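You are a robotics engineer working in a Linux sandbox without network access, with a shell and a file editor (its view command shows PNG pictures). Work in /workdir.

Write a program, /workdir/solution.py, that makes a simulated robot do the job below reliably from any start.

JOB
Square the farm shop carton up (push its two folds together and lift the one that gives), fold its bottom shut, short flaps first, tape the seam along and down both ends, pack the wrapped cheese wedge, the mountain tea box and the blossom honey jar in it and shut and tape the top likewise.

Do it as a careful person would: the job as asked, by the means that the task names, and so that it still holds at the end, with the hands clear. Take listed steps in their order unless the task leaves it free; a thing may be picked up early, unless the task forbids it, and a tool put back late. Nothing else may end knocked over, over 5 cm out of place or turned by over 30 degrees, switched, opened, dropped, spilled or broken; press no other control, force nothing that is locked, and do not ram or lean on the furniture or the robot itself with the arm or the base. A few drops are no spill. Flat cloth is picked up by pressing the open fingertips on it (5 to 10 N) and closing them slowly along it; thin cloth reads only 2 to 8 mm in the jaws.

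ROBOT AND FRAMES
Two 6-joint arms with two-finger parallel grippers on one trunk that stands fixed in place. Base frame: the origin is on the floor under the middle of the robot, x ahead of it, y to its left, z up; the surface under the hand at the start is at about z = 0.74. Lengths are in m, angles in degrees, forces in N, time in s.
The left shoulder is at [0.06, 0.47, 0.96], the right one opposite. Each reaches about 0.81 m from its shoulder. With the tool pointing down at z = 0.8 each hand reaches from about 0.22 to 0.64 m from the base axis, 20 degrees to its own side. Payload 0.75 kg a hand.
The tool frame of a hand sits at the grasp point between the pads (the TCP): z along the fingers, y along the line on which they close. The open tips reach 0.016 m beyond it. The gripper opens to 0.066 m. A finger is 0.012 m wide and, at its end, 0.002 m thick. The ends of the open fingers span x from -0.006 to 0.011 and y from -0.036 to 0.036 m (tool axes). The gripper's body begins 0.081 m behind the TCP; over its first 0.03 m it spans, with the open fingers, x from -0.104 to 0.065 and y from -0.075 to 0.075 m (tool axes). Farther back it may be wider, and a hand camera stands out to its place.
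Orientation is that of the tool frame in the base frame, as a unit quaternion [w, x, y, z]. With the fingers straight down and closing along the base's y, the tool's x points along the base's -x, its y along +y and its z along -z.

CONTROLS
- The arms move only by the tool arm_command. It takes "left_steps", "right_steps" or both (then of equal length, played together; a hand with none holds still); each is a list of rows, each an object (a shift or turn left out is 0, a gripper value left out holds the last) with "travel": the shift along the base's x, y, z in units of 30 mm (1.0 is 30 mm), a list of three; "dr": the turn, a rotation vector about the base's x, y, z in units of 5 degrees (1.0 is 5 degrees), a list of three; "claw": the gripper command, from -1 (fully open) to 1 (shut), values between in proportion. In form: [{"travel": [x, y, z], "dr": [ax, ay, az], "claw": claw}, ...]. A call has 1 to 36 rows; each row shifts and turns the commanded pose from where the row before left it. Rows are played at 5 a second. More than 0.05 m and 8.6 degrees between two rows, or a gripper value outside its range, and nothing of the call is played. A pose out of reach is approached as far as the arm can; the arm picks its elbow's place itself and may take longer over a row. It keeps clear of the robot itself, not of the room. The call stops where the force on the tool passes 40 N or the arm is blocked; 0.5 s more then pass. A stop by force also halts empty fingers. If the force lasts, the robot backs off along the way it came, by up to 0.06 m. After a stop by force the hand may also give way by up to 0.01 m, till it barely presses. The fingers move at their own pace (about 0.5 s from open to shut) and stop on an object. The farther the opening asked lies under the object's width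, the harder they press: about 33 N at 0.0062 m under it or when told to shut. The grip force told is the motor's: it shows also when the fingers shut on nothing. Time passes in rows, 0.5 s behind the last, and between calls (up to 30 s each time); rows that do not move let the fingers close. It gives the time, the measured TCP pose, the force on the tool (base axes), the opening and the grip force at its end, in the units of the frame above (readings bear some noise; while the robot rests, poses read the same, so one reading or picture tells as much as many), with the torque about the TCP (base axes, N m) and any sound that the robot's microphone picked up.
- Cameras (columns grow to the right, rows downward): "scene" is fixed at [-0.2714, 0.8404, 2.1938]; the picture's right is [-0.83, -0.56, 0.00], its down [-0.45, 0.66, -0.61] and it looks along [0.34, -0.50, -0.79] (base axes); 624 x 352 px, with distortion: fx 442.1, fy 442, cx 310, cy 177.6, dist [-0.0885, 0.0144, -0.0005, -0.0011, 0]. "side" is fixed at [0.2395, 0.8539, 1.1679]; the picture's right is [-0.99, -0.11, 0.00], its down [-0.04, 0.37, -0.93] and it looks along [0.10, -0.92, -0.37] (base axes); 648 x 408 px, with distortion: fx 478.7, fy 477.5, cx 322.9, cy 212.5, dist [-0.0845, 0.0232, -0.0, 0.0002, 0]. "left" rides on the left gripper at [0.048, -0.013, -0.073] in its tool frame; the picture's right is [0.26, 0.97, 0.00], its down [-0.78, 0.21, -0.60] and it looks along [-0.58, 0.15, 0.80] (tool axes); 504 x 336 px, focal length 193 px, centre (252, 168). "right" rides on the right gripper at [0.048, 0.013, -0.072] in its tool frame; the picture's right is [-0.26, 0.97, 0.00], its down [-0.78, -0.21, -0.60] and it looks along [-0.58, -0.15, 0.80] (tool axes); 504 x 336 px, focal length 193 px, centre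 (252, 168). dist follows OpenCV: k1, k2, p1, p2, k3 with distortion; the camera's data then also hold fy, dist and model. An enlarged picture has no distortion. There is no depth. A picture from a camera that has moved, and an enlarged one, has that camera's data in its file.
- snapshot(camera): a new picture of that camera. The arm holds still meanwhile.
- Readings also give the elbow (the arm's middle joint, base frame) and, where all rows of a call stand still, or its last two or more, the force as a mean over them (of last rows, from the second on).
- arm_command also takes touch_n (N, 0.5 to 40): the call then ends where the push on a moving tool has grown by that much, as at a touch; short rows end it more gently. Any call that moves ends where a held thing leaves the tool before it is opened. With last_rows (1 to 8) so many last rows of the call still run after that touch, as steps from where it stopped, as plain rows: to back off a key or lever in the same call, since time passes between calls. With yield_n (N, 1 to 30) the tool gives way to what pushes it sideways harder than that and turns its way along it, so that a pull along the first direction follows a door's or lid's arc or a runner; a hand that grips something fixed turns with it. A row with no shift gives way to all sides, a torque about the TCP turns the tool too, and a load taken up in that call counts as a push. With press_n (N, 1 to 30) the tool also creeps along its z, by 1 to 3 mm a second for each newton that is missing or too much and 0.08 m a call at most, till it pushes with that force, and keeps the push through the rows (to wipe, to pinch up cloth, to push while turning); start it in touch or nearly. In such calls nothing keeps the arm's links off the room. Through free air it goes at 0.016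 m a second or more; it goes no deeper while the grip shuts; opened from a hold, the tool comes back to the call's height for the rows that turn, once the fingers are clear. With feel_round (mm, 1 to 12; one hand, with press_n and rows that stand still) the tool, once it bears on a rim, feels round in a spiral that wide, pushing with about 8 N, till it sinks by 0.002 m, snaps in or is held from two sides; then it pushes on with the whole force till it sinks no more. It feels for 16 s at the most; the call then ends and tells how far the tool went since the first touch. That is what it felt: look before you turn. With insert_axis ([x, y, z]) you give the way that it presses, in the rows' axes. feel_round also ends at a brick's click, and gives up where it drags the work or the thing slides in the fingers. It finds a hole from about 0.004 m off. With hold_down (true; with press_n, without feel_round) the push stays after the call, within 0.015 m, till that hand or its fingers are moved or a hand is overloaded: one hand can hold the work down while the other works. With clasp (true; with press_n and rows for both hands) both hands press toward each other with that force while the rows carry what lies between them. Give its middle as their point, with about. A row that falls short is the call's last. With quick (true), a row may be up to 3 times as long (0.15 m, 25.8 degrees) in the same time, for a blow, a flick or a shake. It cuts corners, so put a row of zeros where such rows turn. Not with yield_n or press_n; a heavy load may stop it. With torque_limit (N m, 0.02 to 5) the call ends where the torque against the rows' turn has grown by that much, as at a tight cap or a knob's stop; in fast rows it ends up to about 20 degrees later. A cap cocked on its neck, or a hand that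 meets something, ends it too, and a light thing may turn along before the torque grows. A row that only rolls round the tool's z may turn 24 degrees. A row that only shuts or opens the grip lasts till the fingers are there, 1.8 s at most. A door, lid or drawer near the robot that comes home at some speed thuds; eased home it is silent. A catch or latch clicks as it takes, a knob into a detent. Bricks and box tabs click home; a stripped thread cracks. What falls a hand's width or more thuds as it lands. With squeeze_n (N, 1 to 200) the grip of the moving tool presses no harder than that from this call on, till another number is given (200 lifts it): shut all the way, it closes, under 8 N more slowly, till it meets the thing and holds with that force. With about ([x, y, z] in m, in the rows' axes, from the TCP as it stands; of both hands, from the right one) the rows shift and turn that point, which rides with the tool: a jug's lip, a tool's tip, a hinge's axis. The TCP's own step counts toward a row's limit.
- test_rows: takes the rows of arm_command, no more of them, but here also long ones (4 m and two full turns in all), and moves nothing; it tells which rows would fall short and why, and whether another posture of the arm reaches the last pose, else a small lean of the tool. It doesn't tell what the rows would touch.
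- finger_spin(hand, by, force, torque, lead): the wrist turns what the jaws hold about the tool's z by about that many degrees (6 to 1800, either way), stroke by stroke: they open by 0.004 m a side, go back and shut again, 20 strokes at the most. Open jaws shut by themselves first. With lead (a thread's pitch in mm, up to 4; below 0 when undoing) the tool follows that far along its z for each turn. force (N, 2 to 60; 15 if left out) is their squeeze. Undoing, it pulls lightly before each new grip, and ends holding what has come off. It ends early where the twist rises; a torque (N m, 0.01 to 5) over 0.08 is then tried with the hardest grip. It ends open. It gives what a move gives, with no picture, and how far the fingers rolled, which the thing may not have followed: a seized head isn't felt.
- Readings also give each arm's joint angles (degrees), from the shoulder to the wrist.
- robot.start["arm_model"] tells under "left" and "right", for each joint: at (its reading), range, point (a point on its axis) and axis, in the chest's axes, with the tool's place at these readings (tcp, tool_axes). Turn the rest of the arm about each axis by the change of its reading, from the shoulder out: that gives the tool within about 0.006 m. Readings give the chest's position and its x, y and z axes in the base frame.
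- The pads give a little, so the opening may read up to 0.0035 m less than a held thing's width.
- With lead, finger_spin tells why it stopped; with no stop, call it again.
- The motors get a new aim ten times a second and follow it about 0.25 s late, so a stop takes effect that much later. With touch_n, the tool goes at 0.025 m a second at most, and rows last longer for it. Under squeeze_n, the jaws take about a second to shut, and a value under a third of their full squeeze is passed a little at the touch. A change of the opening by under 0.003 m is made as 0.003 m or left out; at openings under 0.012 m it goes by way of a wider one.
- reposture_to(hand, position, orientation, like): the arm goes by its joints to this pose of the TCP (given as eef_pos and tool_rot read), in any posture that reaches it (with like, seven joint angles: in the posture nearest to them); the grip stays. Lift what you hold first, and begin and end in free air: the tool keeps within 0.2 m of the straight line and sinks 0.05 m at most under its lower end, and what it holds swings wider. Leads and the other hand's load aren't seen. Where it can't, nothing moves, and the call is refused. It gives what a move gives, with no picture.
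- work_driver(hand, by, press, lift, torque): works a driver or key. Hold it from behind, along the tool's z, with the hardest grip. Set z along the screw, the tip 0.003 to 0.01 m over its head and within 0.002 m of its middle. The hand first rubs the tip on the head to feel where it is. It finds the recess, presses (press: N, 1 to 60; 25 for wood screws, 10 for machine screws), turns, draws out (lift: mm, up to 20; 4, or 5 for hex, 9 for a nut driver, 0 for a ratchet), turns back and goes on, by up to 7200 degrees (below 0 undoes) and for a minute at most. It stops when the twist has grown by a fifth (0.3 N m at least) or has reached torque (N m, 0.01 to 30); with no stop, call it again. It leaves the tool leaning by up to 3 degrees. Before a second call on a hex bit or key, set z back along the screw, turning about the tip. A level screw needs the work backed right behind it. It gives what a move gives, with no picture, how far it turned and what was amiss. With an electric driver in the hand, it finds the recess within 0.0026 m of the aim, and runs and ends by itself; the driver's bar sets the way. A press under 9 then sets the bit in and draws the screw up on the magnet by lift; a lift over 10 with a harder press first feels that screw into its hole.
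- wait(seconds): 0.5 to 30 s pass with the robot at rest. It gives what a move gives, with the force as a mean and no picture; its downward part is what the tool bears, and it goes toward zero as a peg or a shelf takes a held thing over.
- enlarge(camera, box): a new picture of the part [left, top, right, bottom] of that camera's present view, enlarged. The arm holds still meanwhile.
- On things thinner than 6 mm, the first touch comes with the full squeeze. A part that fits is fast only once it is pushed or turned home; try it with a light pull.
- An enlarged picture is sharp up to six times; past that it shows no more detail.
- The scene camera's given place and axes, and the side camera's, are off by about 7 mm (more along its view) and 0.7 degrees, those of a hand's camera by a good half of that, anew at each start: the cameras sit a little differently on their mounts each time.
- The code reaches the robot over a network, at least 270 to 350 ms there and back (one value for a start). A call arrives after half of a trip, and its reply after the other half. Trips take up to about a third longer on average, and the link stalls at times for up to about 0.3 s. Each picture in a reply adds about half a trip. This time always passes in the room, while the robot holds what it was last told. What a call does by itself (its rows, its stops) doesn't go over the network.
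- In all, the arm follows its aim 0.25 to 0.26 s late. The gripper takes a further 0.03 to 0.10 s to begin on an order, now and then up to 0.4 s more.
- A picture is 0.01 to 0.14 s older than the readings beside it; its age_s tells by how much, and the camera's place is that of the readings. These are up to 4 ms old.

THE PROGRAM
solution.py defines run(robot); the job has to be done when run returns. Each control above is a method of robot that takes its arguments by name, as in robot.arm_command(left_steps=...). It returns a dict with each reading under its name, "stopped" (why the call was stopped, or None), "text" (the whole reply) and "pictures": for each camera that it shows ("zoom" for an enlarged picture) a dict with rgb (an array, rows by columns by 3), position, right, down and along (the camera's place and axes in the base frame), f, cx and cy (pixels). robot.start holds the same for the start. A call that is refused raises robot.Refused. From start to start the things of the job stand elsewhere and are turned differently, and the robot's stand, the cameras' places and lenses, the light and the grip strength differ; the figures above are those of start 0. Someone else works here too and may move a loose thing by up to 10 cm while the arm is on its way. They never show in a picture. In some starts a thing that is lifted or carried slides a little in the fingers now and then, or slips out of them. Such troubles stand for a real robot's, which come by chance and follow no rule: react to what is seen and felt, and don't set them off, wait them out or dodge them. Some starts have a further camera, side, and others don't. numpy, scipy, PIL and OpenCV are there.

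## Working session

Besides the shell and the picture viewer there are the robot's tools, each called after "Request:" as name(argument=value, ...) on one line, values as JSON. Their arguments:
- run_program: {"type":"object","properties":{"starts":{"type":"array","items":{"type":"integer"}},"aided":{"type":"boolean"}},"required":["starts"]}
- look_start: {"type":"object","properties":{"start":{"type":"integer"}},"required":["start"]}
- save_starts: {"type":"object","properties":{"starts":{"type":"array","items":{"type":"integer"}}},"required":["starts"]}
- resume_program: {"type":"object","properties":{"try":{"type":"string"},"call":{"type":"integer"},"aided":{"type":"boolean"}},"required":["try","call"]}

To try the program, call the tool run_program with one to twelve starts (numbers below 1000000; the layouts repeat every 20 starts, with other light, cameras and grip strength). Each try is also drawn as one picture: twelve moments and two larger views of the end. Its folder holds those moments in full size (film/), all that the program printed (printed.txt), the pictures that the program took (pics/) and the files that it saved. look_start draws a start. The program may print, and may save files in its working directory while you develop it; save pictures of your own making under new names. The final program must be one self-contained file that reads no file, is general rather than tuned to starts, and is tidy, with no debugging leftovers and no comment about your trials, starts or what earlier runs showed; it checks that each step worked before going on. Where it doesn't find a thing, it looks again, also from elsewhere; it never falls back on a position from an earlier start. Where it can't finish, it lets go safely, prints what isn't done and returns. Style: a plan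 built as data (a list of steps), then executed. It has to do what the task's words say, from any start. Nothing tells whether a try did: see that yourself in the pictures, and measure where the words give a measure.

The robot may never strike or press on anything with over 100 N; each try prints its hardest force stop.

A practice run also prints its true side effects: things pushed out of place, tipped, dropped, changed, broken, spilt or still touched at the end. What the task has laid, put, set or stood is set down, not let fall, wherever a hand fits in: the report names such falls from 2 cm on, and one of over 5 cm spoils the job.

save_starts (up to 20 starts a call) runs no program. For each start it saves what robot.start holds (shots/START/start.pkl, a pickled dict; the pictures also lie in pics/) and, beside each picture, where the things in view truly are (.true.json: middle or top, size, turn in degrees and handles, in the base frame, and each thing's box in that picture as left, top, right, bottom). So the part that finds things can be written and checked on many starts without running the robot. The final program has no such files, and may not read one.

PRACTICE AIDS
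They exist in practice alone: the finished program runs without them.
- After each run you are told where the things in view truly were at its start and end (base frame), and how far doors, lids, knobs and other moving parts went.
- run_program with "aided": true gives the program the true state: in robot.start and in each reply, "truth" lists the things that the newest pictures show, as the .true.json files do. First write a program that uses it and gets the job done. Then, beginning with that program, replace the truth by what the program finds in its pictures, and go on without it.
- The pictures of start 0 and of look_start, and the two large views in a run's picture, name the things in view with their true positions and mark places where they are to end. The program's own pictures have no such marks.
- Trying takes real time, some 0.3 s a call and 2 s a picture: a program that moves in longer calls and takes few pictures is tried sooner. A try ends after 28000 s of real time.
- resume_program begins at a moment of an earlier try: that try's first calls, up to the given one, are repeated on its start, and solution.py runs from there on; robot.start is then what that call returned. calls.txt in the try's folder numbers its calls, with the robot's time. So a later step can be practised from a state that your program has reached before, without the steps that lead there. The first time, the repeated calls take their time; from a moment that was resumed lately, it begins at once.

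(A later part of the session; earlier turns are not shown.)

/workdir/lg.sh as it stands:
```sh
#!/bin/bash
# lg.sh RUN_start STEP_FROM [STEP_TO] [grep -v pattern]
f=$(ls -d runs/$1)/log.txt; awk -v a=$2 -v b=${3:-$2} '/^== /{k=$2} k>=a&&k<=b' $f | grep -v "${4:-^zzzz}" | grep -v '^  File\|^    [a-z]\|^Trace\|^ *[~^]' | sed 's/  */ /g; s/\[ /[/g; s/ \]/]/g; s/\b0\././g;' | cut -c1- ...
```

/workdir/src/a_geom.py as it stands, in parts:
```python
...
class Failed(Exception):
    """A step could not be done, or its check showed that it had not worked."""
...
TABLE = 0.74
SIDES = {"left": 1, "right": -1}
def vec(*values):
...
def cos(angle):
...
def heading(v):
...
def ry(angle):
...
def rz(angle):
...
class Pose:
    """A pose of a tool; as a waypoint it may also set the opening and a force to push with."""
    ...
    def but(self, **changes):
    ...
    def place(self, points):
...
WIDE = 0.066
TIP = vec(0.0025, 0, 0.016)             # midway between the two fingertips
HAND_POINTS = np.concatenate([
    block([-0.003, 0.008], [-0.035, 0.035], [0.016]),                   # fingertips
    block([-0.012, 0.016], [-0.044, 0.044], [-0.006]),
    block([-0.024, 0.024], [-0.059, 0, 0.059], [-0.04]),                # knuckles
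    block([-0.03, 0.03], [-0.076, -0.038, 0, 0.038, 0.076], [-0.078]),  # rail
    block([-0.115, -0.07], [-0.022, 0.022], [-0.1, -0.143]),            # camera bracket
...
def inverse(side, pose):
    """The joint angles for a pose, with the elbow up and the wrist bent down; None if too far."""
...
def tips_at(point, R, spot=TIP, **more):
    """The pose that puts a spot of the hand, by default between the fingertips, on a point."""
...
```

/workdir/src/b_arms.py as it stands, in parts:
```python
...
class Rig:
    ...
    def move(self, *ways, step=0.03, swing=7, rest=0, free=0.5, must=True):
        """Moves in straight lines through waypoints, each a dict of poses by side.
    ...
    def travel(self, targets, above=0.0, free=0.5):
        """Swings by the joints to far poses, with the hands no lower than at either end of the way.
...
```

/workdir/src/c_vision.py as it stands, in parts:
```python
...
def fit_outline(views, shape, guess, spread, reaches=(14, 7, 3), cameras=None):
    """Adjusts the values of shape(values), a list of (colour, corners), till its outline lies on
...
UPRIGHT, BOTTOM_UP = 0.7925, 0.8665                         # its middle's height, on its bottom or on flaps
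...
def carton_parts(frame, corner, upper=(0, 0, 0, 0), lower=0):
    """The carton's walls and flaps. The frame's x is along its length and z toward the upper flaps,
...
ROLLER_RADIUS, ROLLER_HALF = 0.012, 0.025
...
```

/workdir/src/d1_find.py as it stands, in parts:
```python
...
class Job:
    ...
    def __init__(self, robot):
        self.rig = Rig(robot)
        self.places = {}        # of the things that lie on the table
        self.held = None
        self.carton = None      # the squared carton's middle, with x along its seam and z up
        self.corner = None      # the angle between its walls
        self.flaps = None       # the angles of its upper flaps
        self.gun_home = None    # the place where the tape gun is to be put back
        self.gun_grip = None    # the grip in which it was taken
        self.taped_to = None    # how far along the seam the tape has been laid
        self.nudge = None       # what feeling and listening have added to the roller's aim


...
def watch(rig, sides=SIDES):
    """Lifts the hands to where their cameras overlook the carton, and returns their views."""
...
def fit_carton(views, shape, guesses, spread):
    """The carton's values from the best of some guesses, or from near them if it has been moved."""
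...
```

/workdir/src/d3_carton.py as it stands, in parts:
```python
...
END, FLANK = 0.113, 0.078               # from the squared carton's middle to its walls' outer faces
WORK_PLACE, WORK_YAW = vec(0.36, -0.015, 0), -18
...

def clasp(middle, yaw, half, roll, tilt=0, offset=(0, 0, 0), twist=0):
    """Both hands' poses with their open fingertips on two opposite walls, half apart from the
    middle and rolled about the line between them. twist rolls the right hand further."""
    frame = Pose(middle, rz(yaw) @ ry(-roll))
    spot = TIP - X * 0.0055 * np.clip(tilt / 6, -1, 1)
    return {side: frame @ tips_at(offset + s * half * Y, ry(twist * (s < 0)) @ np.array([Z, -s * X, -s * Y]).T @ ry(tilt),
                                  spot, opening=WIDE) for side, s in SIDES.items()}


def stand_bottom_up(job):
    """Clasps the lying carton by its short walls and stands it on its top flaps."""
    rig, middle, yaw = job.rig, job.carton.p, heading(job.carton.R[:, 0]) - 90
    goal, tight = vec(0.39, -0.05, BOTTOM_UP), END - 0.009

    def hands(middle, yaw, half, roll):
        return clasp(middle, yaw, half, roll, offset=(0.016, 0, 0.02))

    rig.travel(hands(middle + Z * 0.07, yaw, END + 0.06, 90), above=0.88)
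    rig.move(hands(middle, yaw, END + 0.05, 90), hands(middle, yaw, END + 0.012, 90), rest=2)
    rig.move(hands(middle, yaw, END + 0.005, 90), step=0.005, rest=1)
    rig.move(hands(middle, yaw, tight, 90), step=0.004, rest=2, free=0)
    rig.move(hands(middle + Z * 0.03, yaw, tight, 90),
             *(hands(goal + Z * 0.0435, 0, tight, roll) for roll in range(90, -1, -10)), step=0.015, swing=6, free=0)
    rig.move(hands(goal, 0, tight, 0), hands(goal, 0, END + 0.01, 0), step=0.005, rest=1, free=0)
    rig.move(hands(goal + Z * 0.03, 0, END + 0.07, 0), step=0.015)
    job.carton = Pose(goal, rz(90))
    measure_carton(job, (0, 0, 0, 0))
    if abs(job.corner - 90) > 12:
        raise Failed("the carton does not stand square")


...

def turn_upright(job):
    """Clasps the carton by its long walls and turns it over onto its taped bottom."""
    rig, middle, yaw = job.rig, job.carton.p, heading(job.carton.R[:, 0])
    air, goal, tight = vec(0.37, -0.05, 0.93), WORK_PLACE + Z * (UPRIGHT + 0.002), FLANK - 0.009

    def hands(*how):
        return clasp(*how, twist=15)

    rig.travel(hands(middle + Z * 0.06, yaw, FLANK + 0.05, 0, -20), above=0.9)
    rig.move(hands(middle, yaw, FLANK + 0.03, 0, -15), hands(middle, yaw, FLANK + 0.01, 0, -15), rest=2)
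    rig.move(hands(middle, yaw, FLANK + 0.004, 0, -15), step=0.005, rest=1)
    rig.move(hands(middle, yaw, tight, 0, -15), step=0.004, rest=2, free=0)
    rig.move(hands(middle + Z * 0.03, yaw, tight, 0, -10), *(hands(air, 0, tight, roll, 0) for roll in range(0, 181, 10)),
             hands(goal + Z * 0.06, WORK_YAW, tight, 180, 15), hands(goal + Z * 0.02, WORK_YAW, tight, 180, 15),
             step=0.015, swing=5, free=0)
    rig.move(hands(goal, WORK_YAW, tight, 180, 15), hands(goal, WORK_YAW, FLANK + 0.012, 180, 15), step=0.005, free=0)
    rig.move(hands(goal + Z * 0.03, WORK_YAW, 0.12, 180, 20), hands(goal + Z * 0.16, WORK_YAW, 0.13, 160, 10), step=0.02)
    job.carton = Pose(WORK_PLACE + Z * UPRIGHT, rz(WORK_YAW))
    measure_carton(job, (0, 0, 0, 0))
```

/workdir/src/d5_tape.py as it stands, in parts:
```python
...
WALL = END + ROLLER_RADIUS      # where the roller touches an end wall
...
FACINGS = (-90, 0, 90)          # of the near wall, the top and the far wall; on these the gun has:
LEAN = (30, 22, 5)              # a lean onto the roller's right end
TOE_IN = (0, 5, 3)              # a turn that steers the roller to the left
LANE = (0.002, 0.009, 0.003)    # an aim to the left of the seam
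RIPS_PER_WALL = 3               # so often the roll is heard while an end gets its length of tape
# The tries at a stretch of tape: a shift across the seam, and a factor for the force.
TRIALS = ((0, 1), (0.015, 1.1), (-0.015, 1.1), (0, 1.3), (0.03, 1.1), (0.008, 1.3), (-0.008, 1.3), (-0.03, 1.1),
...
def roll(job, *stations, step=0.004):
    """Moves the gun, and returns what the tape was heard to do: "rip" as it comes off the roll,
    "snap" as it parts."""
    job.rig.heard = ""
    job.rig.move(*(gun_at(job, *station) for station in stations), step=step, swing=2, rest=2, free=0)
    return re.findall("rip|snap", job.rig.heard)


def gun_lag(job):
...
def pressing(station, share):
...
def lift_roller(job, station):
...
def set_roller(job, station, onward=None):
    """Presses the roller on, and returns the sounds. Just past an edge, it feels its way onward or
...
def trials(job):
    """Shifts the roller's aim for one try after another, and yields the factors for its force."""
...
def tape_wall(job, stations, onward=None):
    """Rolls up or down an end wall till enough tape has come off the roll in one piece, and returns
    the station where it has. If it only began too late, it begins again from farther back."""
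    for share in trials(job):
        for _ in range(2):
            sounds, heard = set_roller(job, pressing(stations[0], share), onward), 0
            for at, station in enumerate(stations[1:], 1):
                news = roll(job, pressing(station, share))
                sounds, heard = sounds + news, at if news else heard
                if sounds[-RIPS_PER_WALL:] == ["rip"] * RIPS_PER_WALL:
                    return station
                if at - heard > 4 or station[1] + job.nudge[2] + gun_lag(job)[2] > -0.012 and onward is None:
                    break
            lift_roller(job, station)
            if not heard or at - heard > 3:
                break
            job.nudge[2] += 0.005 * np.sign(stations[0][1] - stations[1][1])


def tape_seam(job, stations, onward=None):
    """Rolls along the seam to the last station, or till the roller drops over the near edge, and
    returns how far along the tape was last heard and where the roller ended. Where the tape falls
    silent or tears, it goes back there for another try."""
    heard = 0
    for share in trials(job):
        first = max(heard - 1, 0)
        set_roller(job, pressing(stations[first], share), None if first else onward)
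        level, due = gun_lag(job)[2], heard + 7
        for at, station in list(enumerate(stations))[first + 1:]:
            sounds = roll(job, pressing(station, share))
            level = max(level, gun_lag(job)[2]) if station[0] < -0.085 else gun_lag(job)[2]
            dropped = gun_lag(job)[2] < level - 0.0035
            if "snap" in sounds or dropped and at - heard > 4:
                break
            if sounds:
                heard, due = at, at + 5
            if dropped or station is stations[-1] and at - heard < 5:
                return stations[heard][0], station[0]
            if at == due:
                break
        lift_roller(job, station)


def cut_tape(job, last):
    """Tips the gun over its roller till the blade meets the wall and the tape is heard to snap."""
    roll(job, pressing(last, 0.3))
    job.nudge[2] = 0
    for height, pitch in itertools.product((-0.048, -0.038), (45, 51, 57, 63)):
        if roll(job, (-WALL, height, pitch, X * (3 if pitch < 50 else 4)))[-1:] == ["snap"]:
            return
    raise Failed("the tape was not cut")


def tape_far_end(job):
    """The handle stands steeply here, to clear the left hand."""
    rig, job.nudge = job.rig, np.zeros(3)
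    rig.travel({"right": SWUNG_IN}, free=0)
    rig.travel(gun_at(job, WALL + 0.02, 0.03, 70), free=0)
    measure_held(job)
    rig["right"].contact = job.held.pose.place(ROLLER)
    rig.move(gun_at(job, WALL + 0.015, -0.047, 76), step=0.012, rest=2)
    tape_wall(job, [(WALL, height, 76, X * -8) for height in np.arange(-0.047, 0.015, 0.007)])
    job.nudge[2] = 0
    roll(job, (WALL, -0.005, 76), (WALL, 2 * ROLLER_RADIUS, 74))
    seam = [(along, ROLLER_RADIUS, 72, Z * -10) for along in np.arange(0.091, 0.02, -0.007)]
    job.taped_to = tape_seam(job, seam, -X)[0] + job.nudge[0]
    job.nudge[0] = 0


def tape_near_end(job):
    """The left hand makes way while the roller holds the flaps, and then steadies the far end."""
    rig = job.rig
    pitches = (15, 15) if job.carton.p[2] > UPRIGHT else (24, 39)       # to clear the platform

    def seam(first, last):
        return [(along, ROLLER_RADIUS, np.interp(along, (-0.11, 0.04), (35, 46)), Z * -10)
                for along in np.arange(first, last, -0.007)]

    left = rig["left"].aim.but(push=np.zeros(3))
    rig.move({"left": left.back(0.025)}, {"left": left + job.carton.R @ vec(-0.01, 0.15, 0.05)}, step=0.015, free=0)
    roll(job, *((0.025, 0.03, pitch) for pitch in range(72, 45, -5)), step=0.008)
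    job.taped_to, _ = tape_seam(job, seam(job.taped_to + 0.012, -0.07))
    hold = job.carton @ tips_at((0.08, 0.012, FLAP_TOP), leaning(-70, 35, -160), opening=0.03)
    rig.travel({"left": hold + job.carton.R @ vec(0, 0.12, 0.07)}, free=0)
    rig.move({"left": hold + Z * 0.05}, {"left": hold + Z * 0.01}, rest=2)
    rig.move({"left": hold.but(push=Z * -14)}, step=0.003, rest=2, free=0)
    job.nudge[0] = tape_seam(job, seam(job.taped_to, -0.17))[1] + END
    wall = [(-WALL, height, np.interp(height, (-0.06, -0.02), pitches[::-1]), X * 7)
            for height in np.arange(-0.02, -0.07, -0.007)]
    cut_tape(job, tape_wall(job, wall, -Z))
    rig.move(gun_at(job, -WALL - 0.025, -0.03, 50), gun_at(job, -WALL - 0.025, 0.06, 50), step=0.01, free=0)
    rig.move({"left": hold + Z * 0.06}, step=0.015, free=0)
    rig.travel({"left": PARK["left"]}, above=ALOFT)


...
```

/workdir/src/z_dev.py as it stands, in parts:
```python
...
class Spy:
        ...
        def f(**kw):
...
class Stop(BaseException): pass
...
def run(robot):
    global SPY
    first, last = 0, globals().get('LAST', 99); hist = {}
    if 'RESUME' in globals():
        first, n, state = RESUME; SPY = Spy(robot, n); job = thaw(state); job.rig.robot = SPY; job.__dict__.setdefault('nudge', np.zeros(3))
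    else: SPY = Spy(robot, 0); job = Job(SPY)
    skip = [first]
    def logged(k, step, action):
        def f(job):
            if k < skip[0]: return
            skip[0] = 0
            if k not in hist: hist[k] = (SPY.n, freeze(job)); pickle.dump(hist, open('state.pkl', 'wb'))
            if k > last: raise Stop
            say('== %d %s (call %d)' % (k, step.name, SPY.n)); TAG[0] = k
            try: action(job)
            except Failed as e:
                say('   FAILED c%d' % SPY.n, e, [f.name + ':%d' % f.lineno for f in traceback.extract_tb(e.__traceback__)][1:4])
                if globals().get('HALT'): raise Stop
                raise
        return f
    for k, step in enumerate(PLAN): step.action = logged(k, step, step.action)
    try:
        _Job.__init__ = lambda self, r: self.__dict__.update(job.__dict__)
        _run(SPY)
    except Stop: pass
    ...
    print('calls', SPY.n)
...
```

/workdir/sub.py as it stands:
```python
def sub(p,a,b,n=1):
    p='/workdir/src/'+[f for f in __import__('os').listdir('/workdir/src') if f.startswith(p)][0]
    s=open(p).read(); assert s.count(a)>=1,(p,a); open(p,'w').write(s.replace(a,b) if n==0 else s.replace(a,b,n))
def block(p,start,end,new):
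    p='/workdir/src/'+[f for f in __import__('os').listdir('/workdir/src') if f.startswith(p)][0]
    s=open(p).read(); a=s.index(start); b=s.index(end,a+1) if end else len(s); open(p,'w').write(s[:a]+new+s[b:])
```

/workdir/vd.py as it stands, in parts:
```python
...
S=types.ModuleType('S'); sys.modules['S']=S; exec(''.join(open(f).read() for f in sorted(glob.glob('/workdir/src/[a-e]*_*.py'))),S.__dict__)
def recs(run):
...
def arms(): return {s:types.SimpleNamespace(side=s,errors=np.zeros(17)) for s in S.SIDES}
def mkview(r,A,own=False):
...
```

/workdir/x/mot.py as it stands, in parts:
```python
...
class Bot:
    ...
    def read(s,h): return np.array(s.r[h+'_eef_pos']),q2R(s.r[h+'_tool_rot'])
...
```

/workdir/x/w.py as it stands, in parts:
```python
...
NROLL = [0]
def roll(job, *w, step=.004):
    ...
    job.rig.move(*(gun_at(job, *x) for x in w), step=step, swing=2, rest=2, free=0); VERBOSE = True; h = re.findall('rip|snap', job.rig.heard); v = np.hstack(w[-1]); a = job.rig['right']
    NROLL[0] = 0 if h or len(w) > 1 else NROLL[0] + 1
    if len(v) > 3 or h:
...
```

```bash
cd /workdir
python3 - <<'E'
from sub import *
sub('d5','LEAN = (30, 22, 5) ','LEAN = (24, 22, 5) ')
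sub('d5',"RIPS_PER_WALL = 3               # so often the roll is heard while an end gets its length of tape\n","WALL_RIPS, SEAM_RIPS = 3, 12    # so often the roll is heard along an end wall, and along the seam\n")
sub('d5','''    return re.findall("rip|snap", job.rig.heard)''','''    sounds = re.findall("rip|snap", job.rig.heard)
    for sound in sounds:
        job.rips = job.rips + 1 if sound == "rip" else 0
    return sounds''')
sub('d5','''sounds[-RIPS_PER_WALL:] == ["rip"] * RIPS_PER_WALL''','''sounds[-WALL_RIPS:] == ["rip"] * WALL_RIPS''')
block('d5','def tape_seam(','def cut_tape(','''def tape_seam(job, stations, onward=None):
    """Rolls along the seam to the last station or the seam's end, and returns where the tape was
    last heard. Where it falls silent or tears, the roller goes back there for another try."""
    heard = 0
    for share in trials(job):
        first = max(heard - 1, 0)
        set_roller(job, pressing(stations[first], share), None if first else onward)
        level, patience = -np.inf, 0.048
        for at, station in list(enumerate(stations))[first + 1:]:
            along, sounds = station[0], roll(job, pressing(station, share))
            if "snap" in sounds:
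                break
            if sounds:
                heard, patience = at, 0.034
            level = max(level, gun_lag(job)[2]) if along < -0.085 else -np.inf
            silence, dropped = stations[heard][0] - along, gun_lag(job)[2] < level - 0.0035
            at_end = sounds and along < (-0.098 if job.rips >= WALL_RIPS + SEAM_RIPS else -0.106)
            if (at_end or dropped or station is stations[-1]) and silence < 0.03:
                return stations[heard][0]
            if dropped or silence > patience:
                break
        lift_roller(job, station)


''')
sub('d5','''    job.taped_to = tape_seam(job, seam, -X)[0] + job.nudge[0]''','''    job.taped_to = tape_seam(job, seam, -X) + job.nudge[0]''')
block('d5','    def seam(first, last):','    left = rig["left"].aim','''    def seam(first, last, spacing):
        return [(along, ROLLER_RADIUS, np.interp(along, (-0.11, 0.04), (35, 46)), Z * -10)
                for along in np.arange(first, last, -spacing)]

''')
sub('d5','job.taped_to, _ = tape_seam(job, seam(job.taped_to + 0.012, -0.07))','job.taped_to = tape_seam(job, seam(job.taped_to + 0.012, -0.07, 0.007))')
block('d5','    job.nudge[0] = tape_seam(job, seam(job.taped_to, -0.17))','    wall = [(-WALL','''    last = tape_seam(job, seam(job.taped_to, -0.16, 0.004))
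    lift_roller(job, seam(last, -1, 1)[0])
    roll(job, (-WALL - 0.02, 2 * ROLLER_RADIUS, 35), step=0.008)
    rig.move({"left": hold.but(push=job.carton.R @ vec(-3, 0, -14))}, rest=1, free=0)
    job.nudge[0] = -0.004
''')
sub('d1',"        self.nudge = None ","        self.rips = 0           # how often the roll has been heard since the tape last parted\n        self.nudge = None ")
sub('z_dev',"job.__dict__.setdefault('nudge', np.zeros(3))","job.__dict__.setdefault('rips', 0)")
E
python3 - <<'E'
s=open('/workdir/x/w.py').read()
s=s.replace("    NROLL[0] = 0 if","    for x in h: job.rips = job.rips + 1 if x == 'rip' else 0\n    NROLL[0] = 0 if")
open('/workdir/x/w.py','w').write(s)
E
cat > t21.py <<'E'
from vd import *
from S import * if False else None
E
cat > t21.py <<'E'
from vd import *
globals().update({k:v for k,v in S.__dict__.items() if k[0]!='_'})
def cl(middle,yaw,half,roll,tilt,tw,off=-.011):
    frame=Pose(middle,rz(yaw)@ry(-roll)); spot=TIP-X*.0055*np.clip(tilt/6,-1,1)
    return {side: frame@tips_at(vec(0,s*half,off),ry(tw[s<0])@np.array([Z,-s*X,-s*Y]).T@ry(tilt),spot,opening=WIDE) for side,s in SIDES.items()}
for tw in ((0,15),(-15,30),(-20,35),(-30,30),(-30,45),(20,-10),(0,45)):
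    print(tw)
    for name,a in (('start',(vec(.345,-.02,BOTTOM_UP),-13,.069,0,-15)),('air0',(vec(.37,-.05,.93),0,.069,0,0)),('air90',(vec(.37,-.05,.93),0,.069,90,0)),('air180',(vec(.37,-.05,.93),0,.069,180,0)),('end',(vec(.36,-.015,.7945),-18,.069,180,15)),('end20',(vec(.36,-.015,.7945),-18,.069,180,22))):
        H=cl(*a,tw); out=''
        for side,p in H.items():
            P=p.place(HAND_POINTS); q=inverse(side,p); pl=P[P[:,2]<.85]
            out+=' %s q%s low %.0f platx %s'%(side[0],q.round().astype(int)[2:],(P[:,2].min()-TABLE)*1000,'%.0f'%(pl[:,0].min()*1000) if len(pl) else '-')
        if name in('start','end','end20'): print('  ',name,out)
E
python3 t21.py
```

```text
(0, 15)
   start  l q[105 -97  67 -36] low 27 platx 309 r q[132 131  64  29] low 24 platx 247
   end  l q[ 94 -91  71 143] low 53 platx 340 r q[ 129  141   67 -158] low 39 platx 236
   end20  l q[ 95 -86  65 138] low 55 platx 339 r q[ 129  136   57 -152] low 45 platx 239
(-15, 30)
   start  l q[ 108 -102   65  -18] low 24 platx 315 r q[130 126  66  45] low 28 platx 231
   end  l q[ 97 -95  69 161] low 39 platx 325 r q[ 128  135   69 -141] low 21 platx 242
   end20  l q[100 -93  62 159] low 45 platx 320 r q[ 126  127   61 -134] low 31 platx 248
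(-20, 35)
   start  l q[ 109 -104   65  -11] low 25 platx 318 r q[130 124  67  51] low 30 platx 227
   end  l q[ 98 -97  69 168] low 32 platx 323 r q[ 127  134   70 -136] low 16 platx 245
   end20  l q[101 -96  61 166] low 42 platx 318 r q[ 125  125   62 -129] low 26 platx 271
(-30, 30)
   start  l q[ 110 -108   65    1] low 28 platx 321 r q[130 126  66  45] low 28 platx 231
   end  l q[ 100 -101   69 -180] low 21 platx 321 r q[ 128  135   69 -141] low 21 platx 242
   end20  l q[ 104 -102   61  180] low 31 platx 314 r q[ 126  127   61 -134] low 31 platx 248
(-30, 45)
   start  l q[ 110 -108   65    1] low 28 platx 321 r q[129 122  70  61] low 37 platx 219
   end  l q[ 100 -101   69 -180] low 21 platx 321 r q[ 126  131   72 -125] low 6 platx 261
   end20  l q[ 104 -102   61  180] low 31 platx 314 r q[ 123  121   66 -119] low 15 platx 277
(20, -10)
   start  l q[101 -92  71 -59] low 25 platx 343 r q[135 142  63  -1] low 24 platx 236
   end  l q[ 88 -86  75 120] low 32 platx 342 r q[132 153  67 174] low 44 platx 233
   end20  l q[ 87 -79  72 114] low 42 platx 346 r q[132 154  56 175] low 49 platx 232
(0, 45)
   start  l q[105 -97  67 -36] low 27 platx 309 r q[129 122  70  61] low 37 platx 219
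   end  l q[ 94 -91  71 143] low 53 platx 340 r q[ 126  131   72 -125] low 6 platx 261
   end20  l q[ 95 -86  65 138] low 55 platx 339 r q[ 123  121   66 -119] low 15 platx 277
```

```bash
cd /workdir; python3 - <<'E'
from sub import *
block('d3','def clasp(','def stand_bottom_up','''def clasp(middle, yaw, half, roll, offset, tilt=0, twists=(0, 0), force=0):
    """Both hands' poses with their open fingertips on two opposite walls, half apart from the
    middle and rolled about the line between them. Twisted against each other about that line,
    the hands do not let the carton swivel on one fingertip of each."""
    frame = Pose(middle, rz(yaw) @ ry(-roll))
    spot = TIP - X * 0.0055 * np.clip(tilt / 6, -1, 1)
    return {side: frame @ tips_at(offset + s * half * Y, ry(twist) @ np.array([Z, -s * X, -s * Y]).T @ ry(tilt), spot,
                                  opening=WIDE, push=rz(yaw) @ Y * -s * force)
            for (side, s), twist in zip(SIDES.items(), twists)}


''')
sub('d3','return clasp(middle, yaw, half, roll, offset=(0.016, 0, 0.02))','return clasp(middle, yaw, half, roll, vec(0.016, 0, 0.02))')
block('d3','def turn_upright(',None,'''def turning_frame(x, y, yaw, roll):
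    """The carton's frame as it rests on its top flaps, on an end or on its bottom."""
    return Pose(vec(x, y, np.interp(roll, (0, 90, 180), (BOTTOM_UP, TABLE + END, UPRIGHT))), rz(yaw) @ ry(-roll))


def measure_turning(job):
    """The half-taped carton's place, and by how much it has been turned over."""
    guesses = [np.r_[job.carton.p[:2], heading(job.carton.R[:, 0]), roll] for roll in (0, 90, 180)]
    *place, roll = fit_carton(watch(job.rig), lambda values: carton_parts(turning_frame(*values), 90, [90] * 4),
                              guesses, (0.03, 0.03, 10, 0.1))
    return *place, round(roll)


def turn_over(job, x, y, yaw, start):
    """Clasps the carton by its long walls, about its centre of mass, and turns it onto its bottom."""
    rig, middle = job.rig, turning_frame(x, y, yaw, start).p
    air, goal = vec(0.37, -0.05, 0.935), WORK_PLACE + Z * (UPRIGHT + 0.002)

    def hands(middle, yaw, gap, roll, tilt, force=0):
        return clasp(middle, yaw, FLANK + gap, roll, Z * -0.011, tilt, (-12, 33), force)

    def held(middle, yaw, roll, tilt):
        return hands(middle, yaw, -0.001, roll, tilt, 9)

    tilt = -16 * cos(start)
    rig.travel(hands(middle + Z * 0.06, yaw, 0.05, start, tilt * 1.25), above=0.9)
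    rig.move(hands(middle, yaw, 0.03, start, tilt), hands(middle, yaw, 0.01, start, tilt), rest=2)
    rig.move(hands(middle, yaw, 0.004, start, tilt), step=0.005, rest=1)
    rig.move(held(middle, yaw, start, tilt), step=0.001, rest=2, free=0)
    rig.move(held(middle + Z * 0.03, yaw, start, tilt * 0.7), *(held(air, 0, roll, 0) for roll in range(start, 181, 10)),
             held(goal + Z * 0.06, WORK_YAW, 180, 18), held(goal + Z * 0.02, WORK_YAW, 180, 18),
             step=0.015, swing=5, free=0)
    rig.move(held(goal, WORK_YAW, 180, 18), hands(goal, WORK_YAW, 0.012, 180, 18), step=0.004, free=0)
    rig.move(hands(goal + Z * 0.03, WORK_YAW, 0.042, 180, 20), hands(goal + Z * 0.16, WORK_YAW, 0.052, 160, 10),
             step=0.02)
    job.carton = Pose(WORK_PLACE + Z * UPRIGHT, rz(WORK_YAW))


def turn_upright(job):
    for _ in range(4):
        x, y, yaw, roll = measure_turning(job)
        if roll == 180:
            job.carton, job.flaps = Pose(vec(x, y, UPRIGHT), rz(yaw)), (0, 0, 0, 0)
            return
        turn_over(job, x, y, yaw, roll)
    raise Failed("the carton would not turn over")
''')
E
cat > t21.py <<'E'
from vd import *
for run,ns in (('079_start3',(305,306)),('079_start3',(326,327)),('079_start10',(354,355)),('079_start0',None)):
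    R=recs(run); 
    if ns is None: ns=[r['n'] for r in R if r['tag']==14]
    V=[mkview(r,arms(),True) for r in R if r['n'] in ns]; shape=lambda v: S.carton_parts(S.turning_frame(*v),90,[90]*4)
    print(run,[ (f.values.round(3).tolist(),round(f.support,2),int(f.matched.sum())) for f in [S.fit_outline(V,shape,(.36,-.015,-18,roll),(.03,.03,10,.1),(20,10,5,3)) for roll in (0,90,180)]])
E
python3 t21.py; python3 build.py; python3 dry2.py 10 2>&1 | tail -5; grep -n "rip\|def .*fit_carton\|measure" dry2.py | head
```

```text
079_start3 [([0.342, -0.022, -12.64, -0.003], np.float64(0.73), 160), ([0.326, -0.019, -13.517, 89.997], np.float64(0.27), 63), ([0.342, -0.022, -12.978, 179.997], np.float64(0.71), 120)]
079_start3 [([0.386, -0.017, -15.619, 0.002], np.float64(0.29), 71), ([0.331, -0.003, -17.343, 90.015], np.float64(0.64), 144), ([0.389, -0.019, -17.057, 180.008], np.float64(0.46), 97)]
079_start10 [([0.366, -0.015, -19.042, -0.009], np.float64(0.73), 202), ([0.343, -0.008, -17.93, 90.005], np.float64(0.29), 67), ([0.365, -0.014, -18.267, 179.993], np.float64(0.86), 191)]
079_start0 [([0.364, -0.014, -18.65, -0.016], np.float64(0.74), 206), ([0.347, -0.009, -18.258, 90.005], np.float64(0.3), 69), ([0.363, -0.014, -18.228, 179.995], np.float64(0.87), 190)]
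The carton is packed and taped.
calls 363
10 cpu 6 clock 1247
   == 5 fold the bottom's !!! c90 ['gap 0.027']
27:    S.measure_held=lambda job:None; S.overlap=lambda *a:1; S.sample=lambda im,p:np.zeros(p.shape[:-1]); cnt=__import__('itertools').count()
31:    def pick(job,side,th,*a): width[0]=th.grip_width; S.say('   pick',side,th.name,job.places[th]); r=pu(job,side,th,*a); width[0]=0.003; return r
43:            s.r=dict(d,stopped=None,text='chest axes ]] heard: rip snap',clock=0); s.start=dict(s.r); s.bad={}
57:                if 'claw' in row: s.r[h+'_grip_width']=max((1-row['claw'])*0.033,width[0])
63:            return dict(s.r,text='chest axes ]]'+((' heard: snap' if 'cut_tape' in F else ' heard: rip') if 'roll' in F else ''))
69:        if l.startswith('=='): cur=l.strip()
70:        if '!!!' in l or 'FAILED' in l or 'Error' in l or 'slid ' in l or ('pick' in l and '-v' in sys.argv): print('  ',cur[:22],l.strip())
```

```bash
cd /workdir; python3 - <<'E'
from sub import *
sub('d3','''    """The half-taped carton's place, and by how much it has been turned over."""
    guesses = [np.r_[job.carton.p[:2], heading(job.carton.R[:, 0]), roll] for roll in (0, 90, 180)]''','''    """The half-taped carton's place, and by how much it has been turned over: as far as intended,
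    or half way."""
    guesses = [np.r_[job.carton.p[:2], heading(job.carton.R[:, 0]), roll]
               for roll in (0 if job.carton.p[2] > UPRIGHT else 180, 90)]''')
sub('d3','''    job.carton = Pose(WORK_PLACE + Z * UPRIGHT, rz(WORK_YAW))


def turn_upright''','''

def turn_upright''')
sub('d3','''    rig.move(held(goal, WORK_YAW, 180, 18), hands(''','''    job.carton = Pose(WORK_PLACE + Z * UPRIGHT, rz(WORK_YAW))
    rig.move(held(goal, WORK_YAW, 180, 18), hands(''')
E
python3 build.py; python3 dry2.py 10 2>&1 | tail -3; python3 build.py x/w.py HALT=1 LAST=15 @079_start3:14
```

```text
   == 14 turn the carton  FAILED c234 the carton would not turn over ['turn_upright:1305']
   == 14 turn the carton  FAILED c268 the carton would not turn over ['turn_upright:1305']
   == 14 turn the carton  FAILED c302 the carton would not turn over ['turn_upright:1305']
resume 079_start3 call 316
```

Request:
resume_program(try="079_start3", call=316, aided=true)

```text
start 3: the program ran to its end; ended at 946 s after 24 calls; force stops 0; side effects: none; picture: runs/082_start3/film.png
truly, at the start (base frame, m): wrapped cheese wedge middle [0.381, 0.008, 0.76], turned -59.0 degrees; farm shop carton inside top [0.343, -0.194, 0.818], turned -103.0 degrees; mountain tea box middle [0.609, 0.056, 0.76], turned 54.0 degrees; blossom honey jar middle [0.504, 0.011, 0.771], turned -97.0 degrees; farm shop carton left wall middle [0.395, -0.17, 0.748], turned to 2.0 degrees (shut 90.0, open 0.0); farm shop carton left bottom flap middle [0.312, -0.151, 0.748], turned to 0.0 degrees (shut 90.0, open 0.0); farm shop carton front bottom flap middle [0.3, -0.184, 0.742], turned to 0.0 degrees (shut 90.0, open 0.0); farm shop carton back wall middle [0.353,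 -0.35, 0.751], turned to 178.0 degrees (shut 90.0, open 0.0); farm shop carton back bottom flap middle [0.266, -0.33, 0.751], turned to 0.0 degrees (shut 90.0, open 0.0); farm shop carton left top flap middle [0.477, -0.189, 0.748], turned to 0.0 degrees (shut 90.0, open 0.0); farm shop carton front top flap middle [0.473, -0.224, 0.742], turned to 0.0 degrees (shut 90.0, open 0.0); farm shop carton right wall middle [0.345, -0.385, 0.744], turned to 2.0 degrees (shut 90.0, open 0.0); farm shop carton back top flap middle [0.439, -0.37, 0.751], turned to 0.0 degrees (shut 90.0, open 0.0); farm shop carton right bottom flap middle [0.262, -0.365, 0.744], turned to -0.0 degrees (shut 90.0, open 0.0); farm shop carton right top flap middle [0.428, -0.404, 0.744], turned to -0.0 degrees (shut 90.0, open 0.0); leaflet middle [0.691, -0.281, 0.873], turned -90.0 degrees
truly, at the end (base frame, m): farm shop carton middle [0.329, -0.093, 0.792], turned 161.0 degrees; wrapped cheese wedge middle [0.578, 0.252, 0.76], turned 1.0 degrees; farm shop carton inside top [0.353, -0.02, 0.748], turned 161.0 degrees; mountain tea box middle [0.579, 0.157, 0.76], turned -1.0 degrees; blossom honey jar middle [0.263, 0.198, 0.771], turned -67.0 degrees; farm shop carton back top flap middle [0.391, 0.071, 0.875], turned to -33.0 degrees (shut 90.0, open 0.0); farm shop carton front top flap middle [0.323, -0.111, 0.876], turned to -30.7 degrees (shut 90.0, open 0.0); farm shop carton right top flap middle [0.251, 0.015, 0.877], turned to 0.0 degrees (shut 90.0, open 0.0); farm shop carton left top flap middle [0.463, -0.057, 0.877], turned to -0.0 degrees (shut 90.0, open 0.0); farm shop carton back wall middle [0.384, 0.051, 0.792], turned to 87.6 degrees (shut 90.0, open 0.0); farm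 shop carton right wall middle [0.251, 0.015, 0.792], turned to 92.4 degrees (shut 90.0, open 0.0); farm shop carton left wall middle [0.463, -0.057, 0.792], turned to 92.4 degrees (shut 90.0, open 0.0); farm shop carton back bottom flap middle [0.372, 0.015, 0.742], turned to 90.4 degrees (shut 90.0, open 0.0); farm shop carton right bottom flap middle [0.286, 0.001, 0.746], turned to 90.9 degrees (shut 90.0, open 0.0); farm shop carton front bottom flap middle [0.341, -0.056, 0.742], turned to 90.2 degrees (shut 90.0, open 0.0); farm shop carton left bottom flap middle [0.427, -0.043, 0.748], turned to 93.8 degrees (shut 90.0, open 0.0)
truly, parts that move: farm shop carton left wall turns from 90 (shut) to 0 (open) degrees: 2 at the start, 2 to 135 on the way, 92.4 at the end; farm shop carton left bottom flap turns from 90 (shut) to 0 (open) degrees: 0 at the start, 0 to 157.6 on the way, 93.8 at the end; farm shop carton front bottom flap turns from 90 (shut) to 0 (open) degrees: 0 at the start, -1.5 to 90.4 on the way, 90.2 at the end; farm shop carton back wall turns from 90 (shut) to 0 (open) degrees: 178 at the start, 45 to 178 on the way, 87.6 at the end; farm shop carton back bottom flap turns from 90 (shut) to 0 (open) degrees: 0 at the start, 0 to 90.5 on the way, 90.4 at the end; farm shop carton left top flap turns from 90 (shut) to 0 (open) degrees: 0 at the start, 0 to 0 on the way, -0 at the end; farm shop carton front top flap turns from 90 (shut) to 0 (open) degrees: 0 at the start, -62.5 to 3.2 on the way, -30.7 at the end; farm shop carton right wall turns from 90 (shut) to 0 (open) degrees: 2 at the start, 2 to 135 on the way, 92.4 at the end
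calls 340
```

```bash
cd /workdir; W=130 ./lg.sh '082*' 14 14 
```

```text
== 14 turn the carton upright (call 316)
 c317 l [.331 .13 1.155] e [.7 -.1 -.8] [.2 -.1 -.1] F [-7 7 -9] w .0659 q [-48 8 64 -9 92 13]
 c317 r [.331 -.189 1.156] e [1.2 .1 .2] [-.3 .2 .1] F [-6 -5 -6] w .0661 q [40 -1 74 10 93 -16]
 TRUE c319 [.344 -.023 .866] hd -13.5 Zz -1.00 th 92 bbf=90 btf=2 fbf=90 lbf=96 rbf=92
 carton [.343 -.022 -12.451 -.004] support [.7]
 c321 l [.373 .121 .913] e [-1. .7 -.5] [.2 .7 .1] F [1 0 3] w .0659 q [-26 24 114 -90 62 -31]
 c321 r [.309 -.165 .913] e [-.7 -.4 -.9] [-. -.3 -.5] F [0 0 3] w .0661 q [25 13 139 105 62 65]
 c322 l [.365 .08 .853] e [-1.3 -1. .6] [.2 .3 -.4] F [-6 4 4] w .0659 q [-31 37 110 -100 64 -20]
 c322 r [.319 -.124 .853] e [1.1 1.2 .7] [.1 -.2 -.2] F [-2 -3 3] w .0661 q [31 30 133 120 67 51]
 c323 l [.365 .076 .853] e [.6 .9 .2] [.5 .2 .2] F [-4 4 3] w .0659 q [-32 37 110 -101 63 -20]
 c323 r [.32 -.119 .853] e [.2 .3 .3] [.2 -.3 -.2] F [-3 -4 4] w .0661 q [32 30 133 121 67 51]
 c324 l [.364 .071 .854] e [.9 1.1 1.3] [-.1 -.2 .2] F [-6 12 4] w .0661 q [-32 38 110 -102 63 -20]
 c324 r [.321 -.116 .853] e [1. -1.4 .] [-.1 .1 -.2] F [-6 -11 5] w .0661 q [32 30 132 121 66 52]
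 c326 l [.389 .076 .828] e [.2 1.8 .8] [-.8 . .1] F [-5 11 5] w .0659 q [-29 44 100 -93 66 156]
 c326 r [.335 -.105 .829] e [2.3 -.9 1.5] [.1 .6 .] F [-5 -9 6] w .0661 q [35 35 129 127 64 -130]
 c327 l [.392 .088 .808] e [-.6 2. .2] [-.6 -. -.4] F [4 -3 -2] w .0659 q [-28 47 99 -92 67 159]
 c327 r [.327 -.119 .806] e [-1.7 -2.5 -1.7] [-.4 .3 .8] F [2 2 -6] w .0661 q [33 39 131 127 67 -134]
 c328 l [.409 .125 .961] e [.3 1.9 -4.1] [-.3 .5 -.1] F [0 0 -6] w .0659 q [-21 32 97 -84 81 121]
 c328 r [.317 -.157 .964] e [-1.4 -2.1 -1.] [-.1 .3 .8] F [6 2 -6] w .0661 q [27 8 142 119 67 -98]
 c329 l [.333 .128 1.158] e [3.2 -1.9 1.5] [-.3 -.7 .1] F [1 -2 -5] w .0659 q [-48 8 63 -9 92 13]
 c329 r [.331 -.187 1.156] e [1.7 1.6 .2] [-.1 .3 -.1] F [-6 -4 -6] w .0661 q [40 -1 74 10 93 -16]
 TRUE c331 [.362 -.017 .792] hd -18.5 Zz 1.00 th 92 bbf=90 fbf=90 lbf=94 rbf=91
 carton [.358 -.014 -17.969 180.001] support [.74]
```

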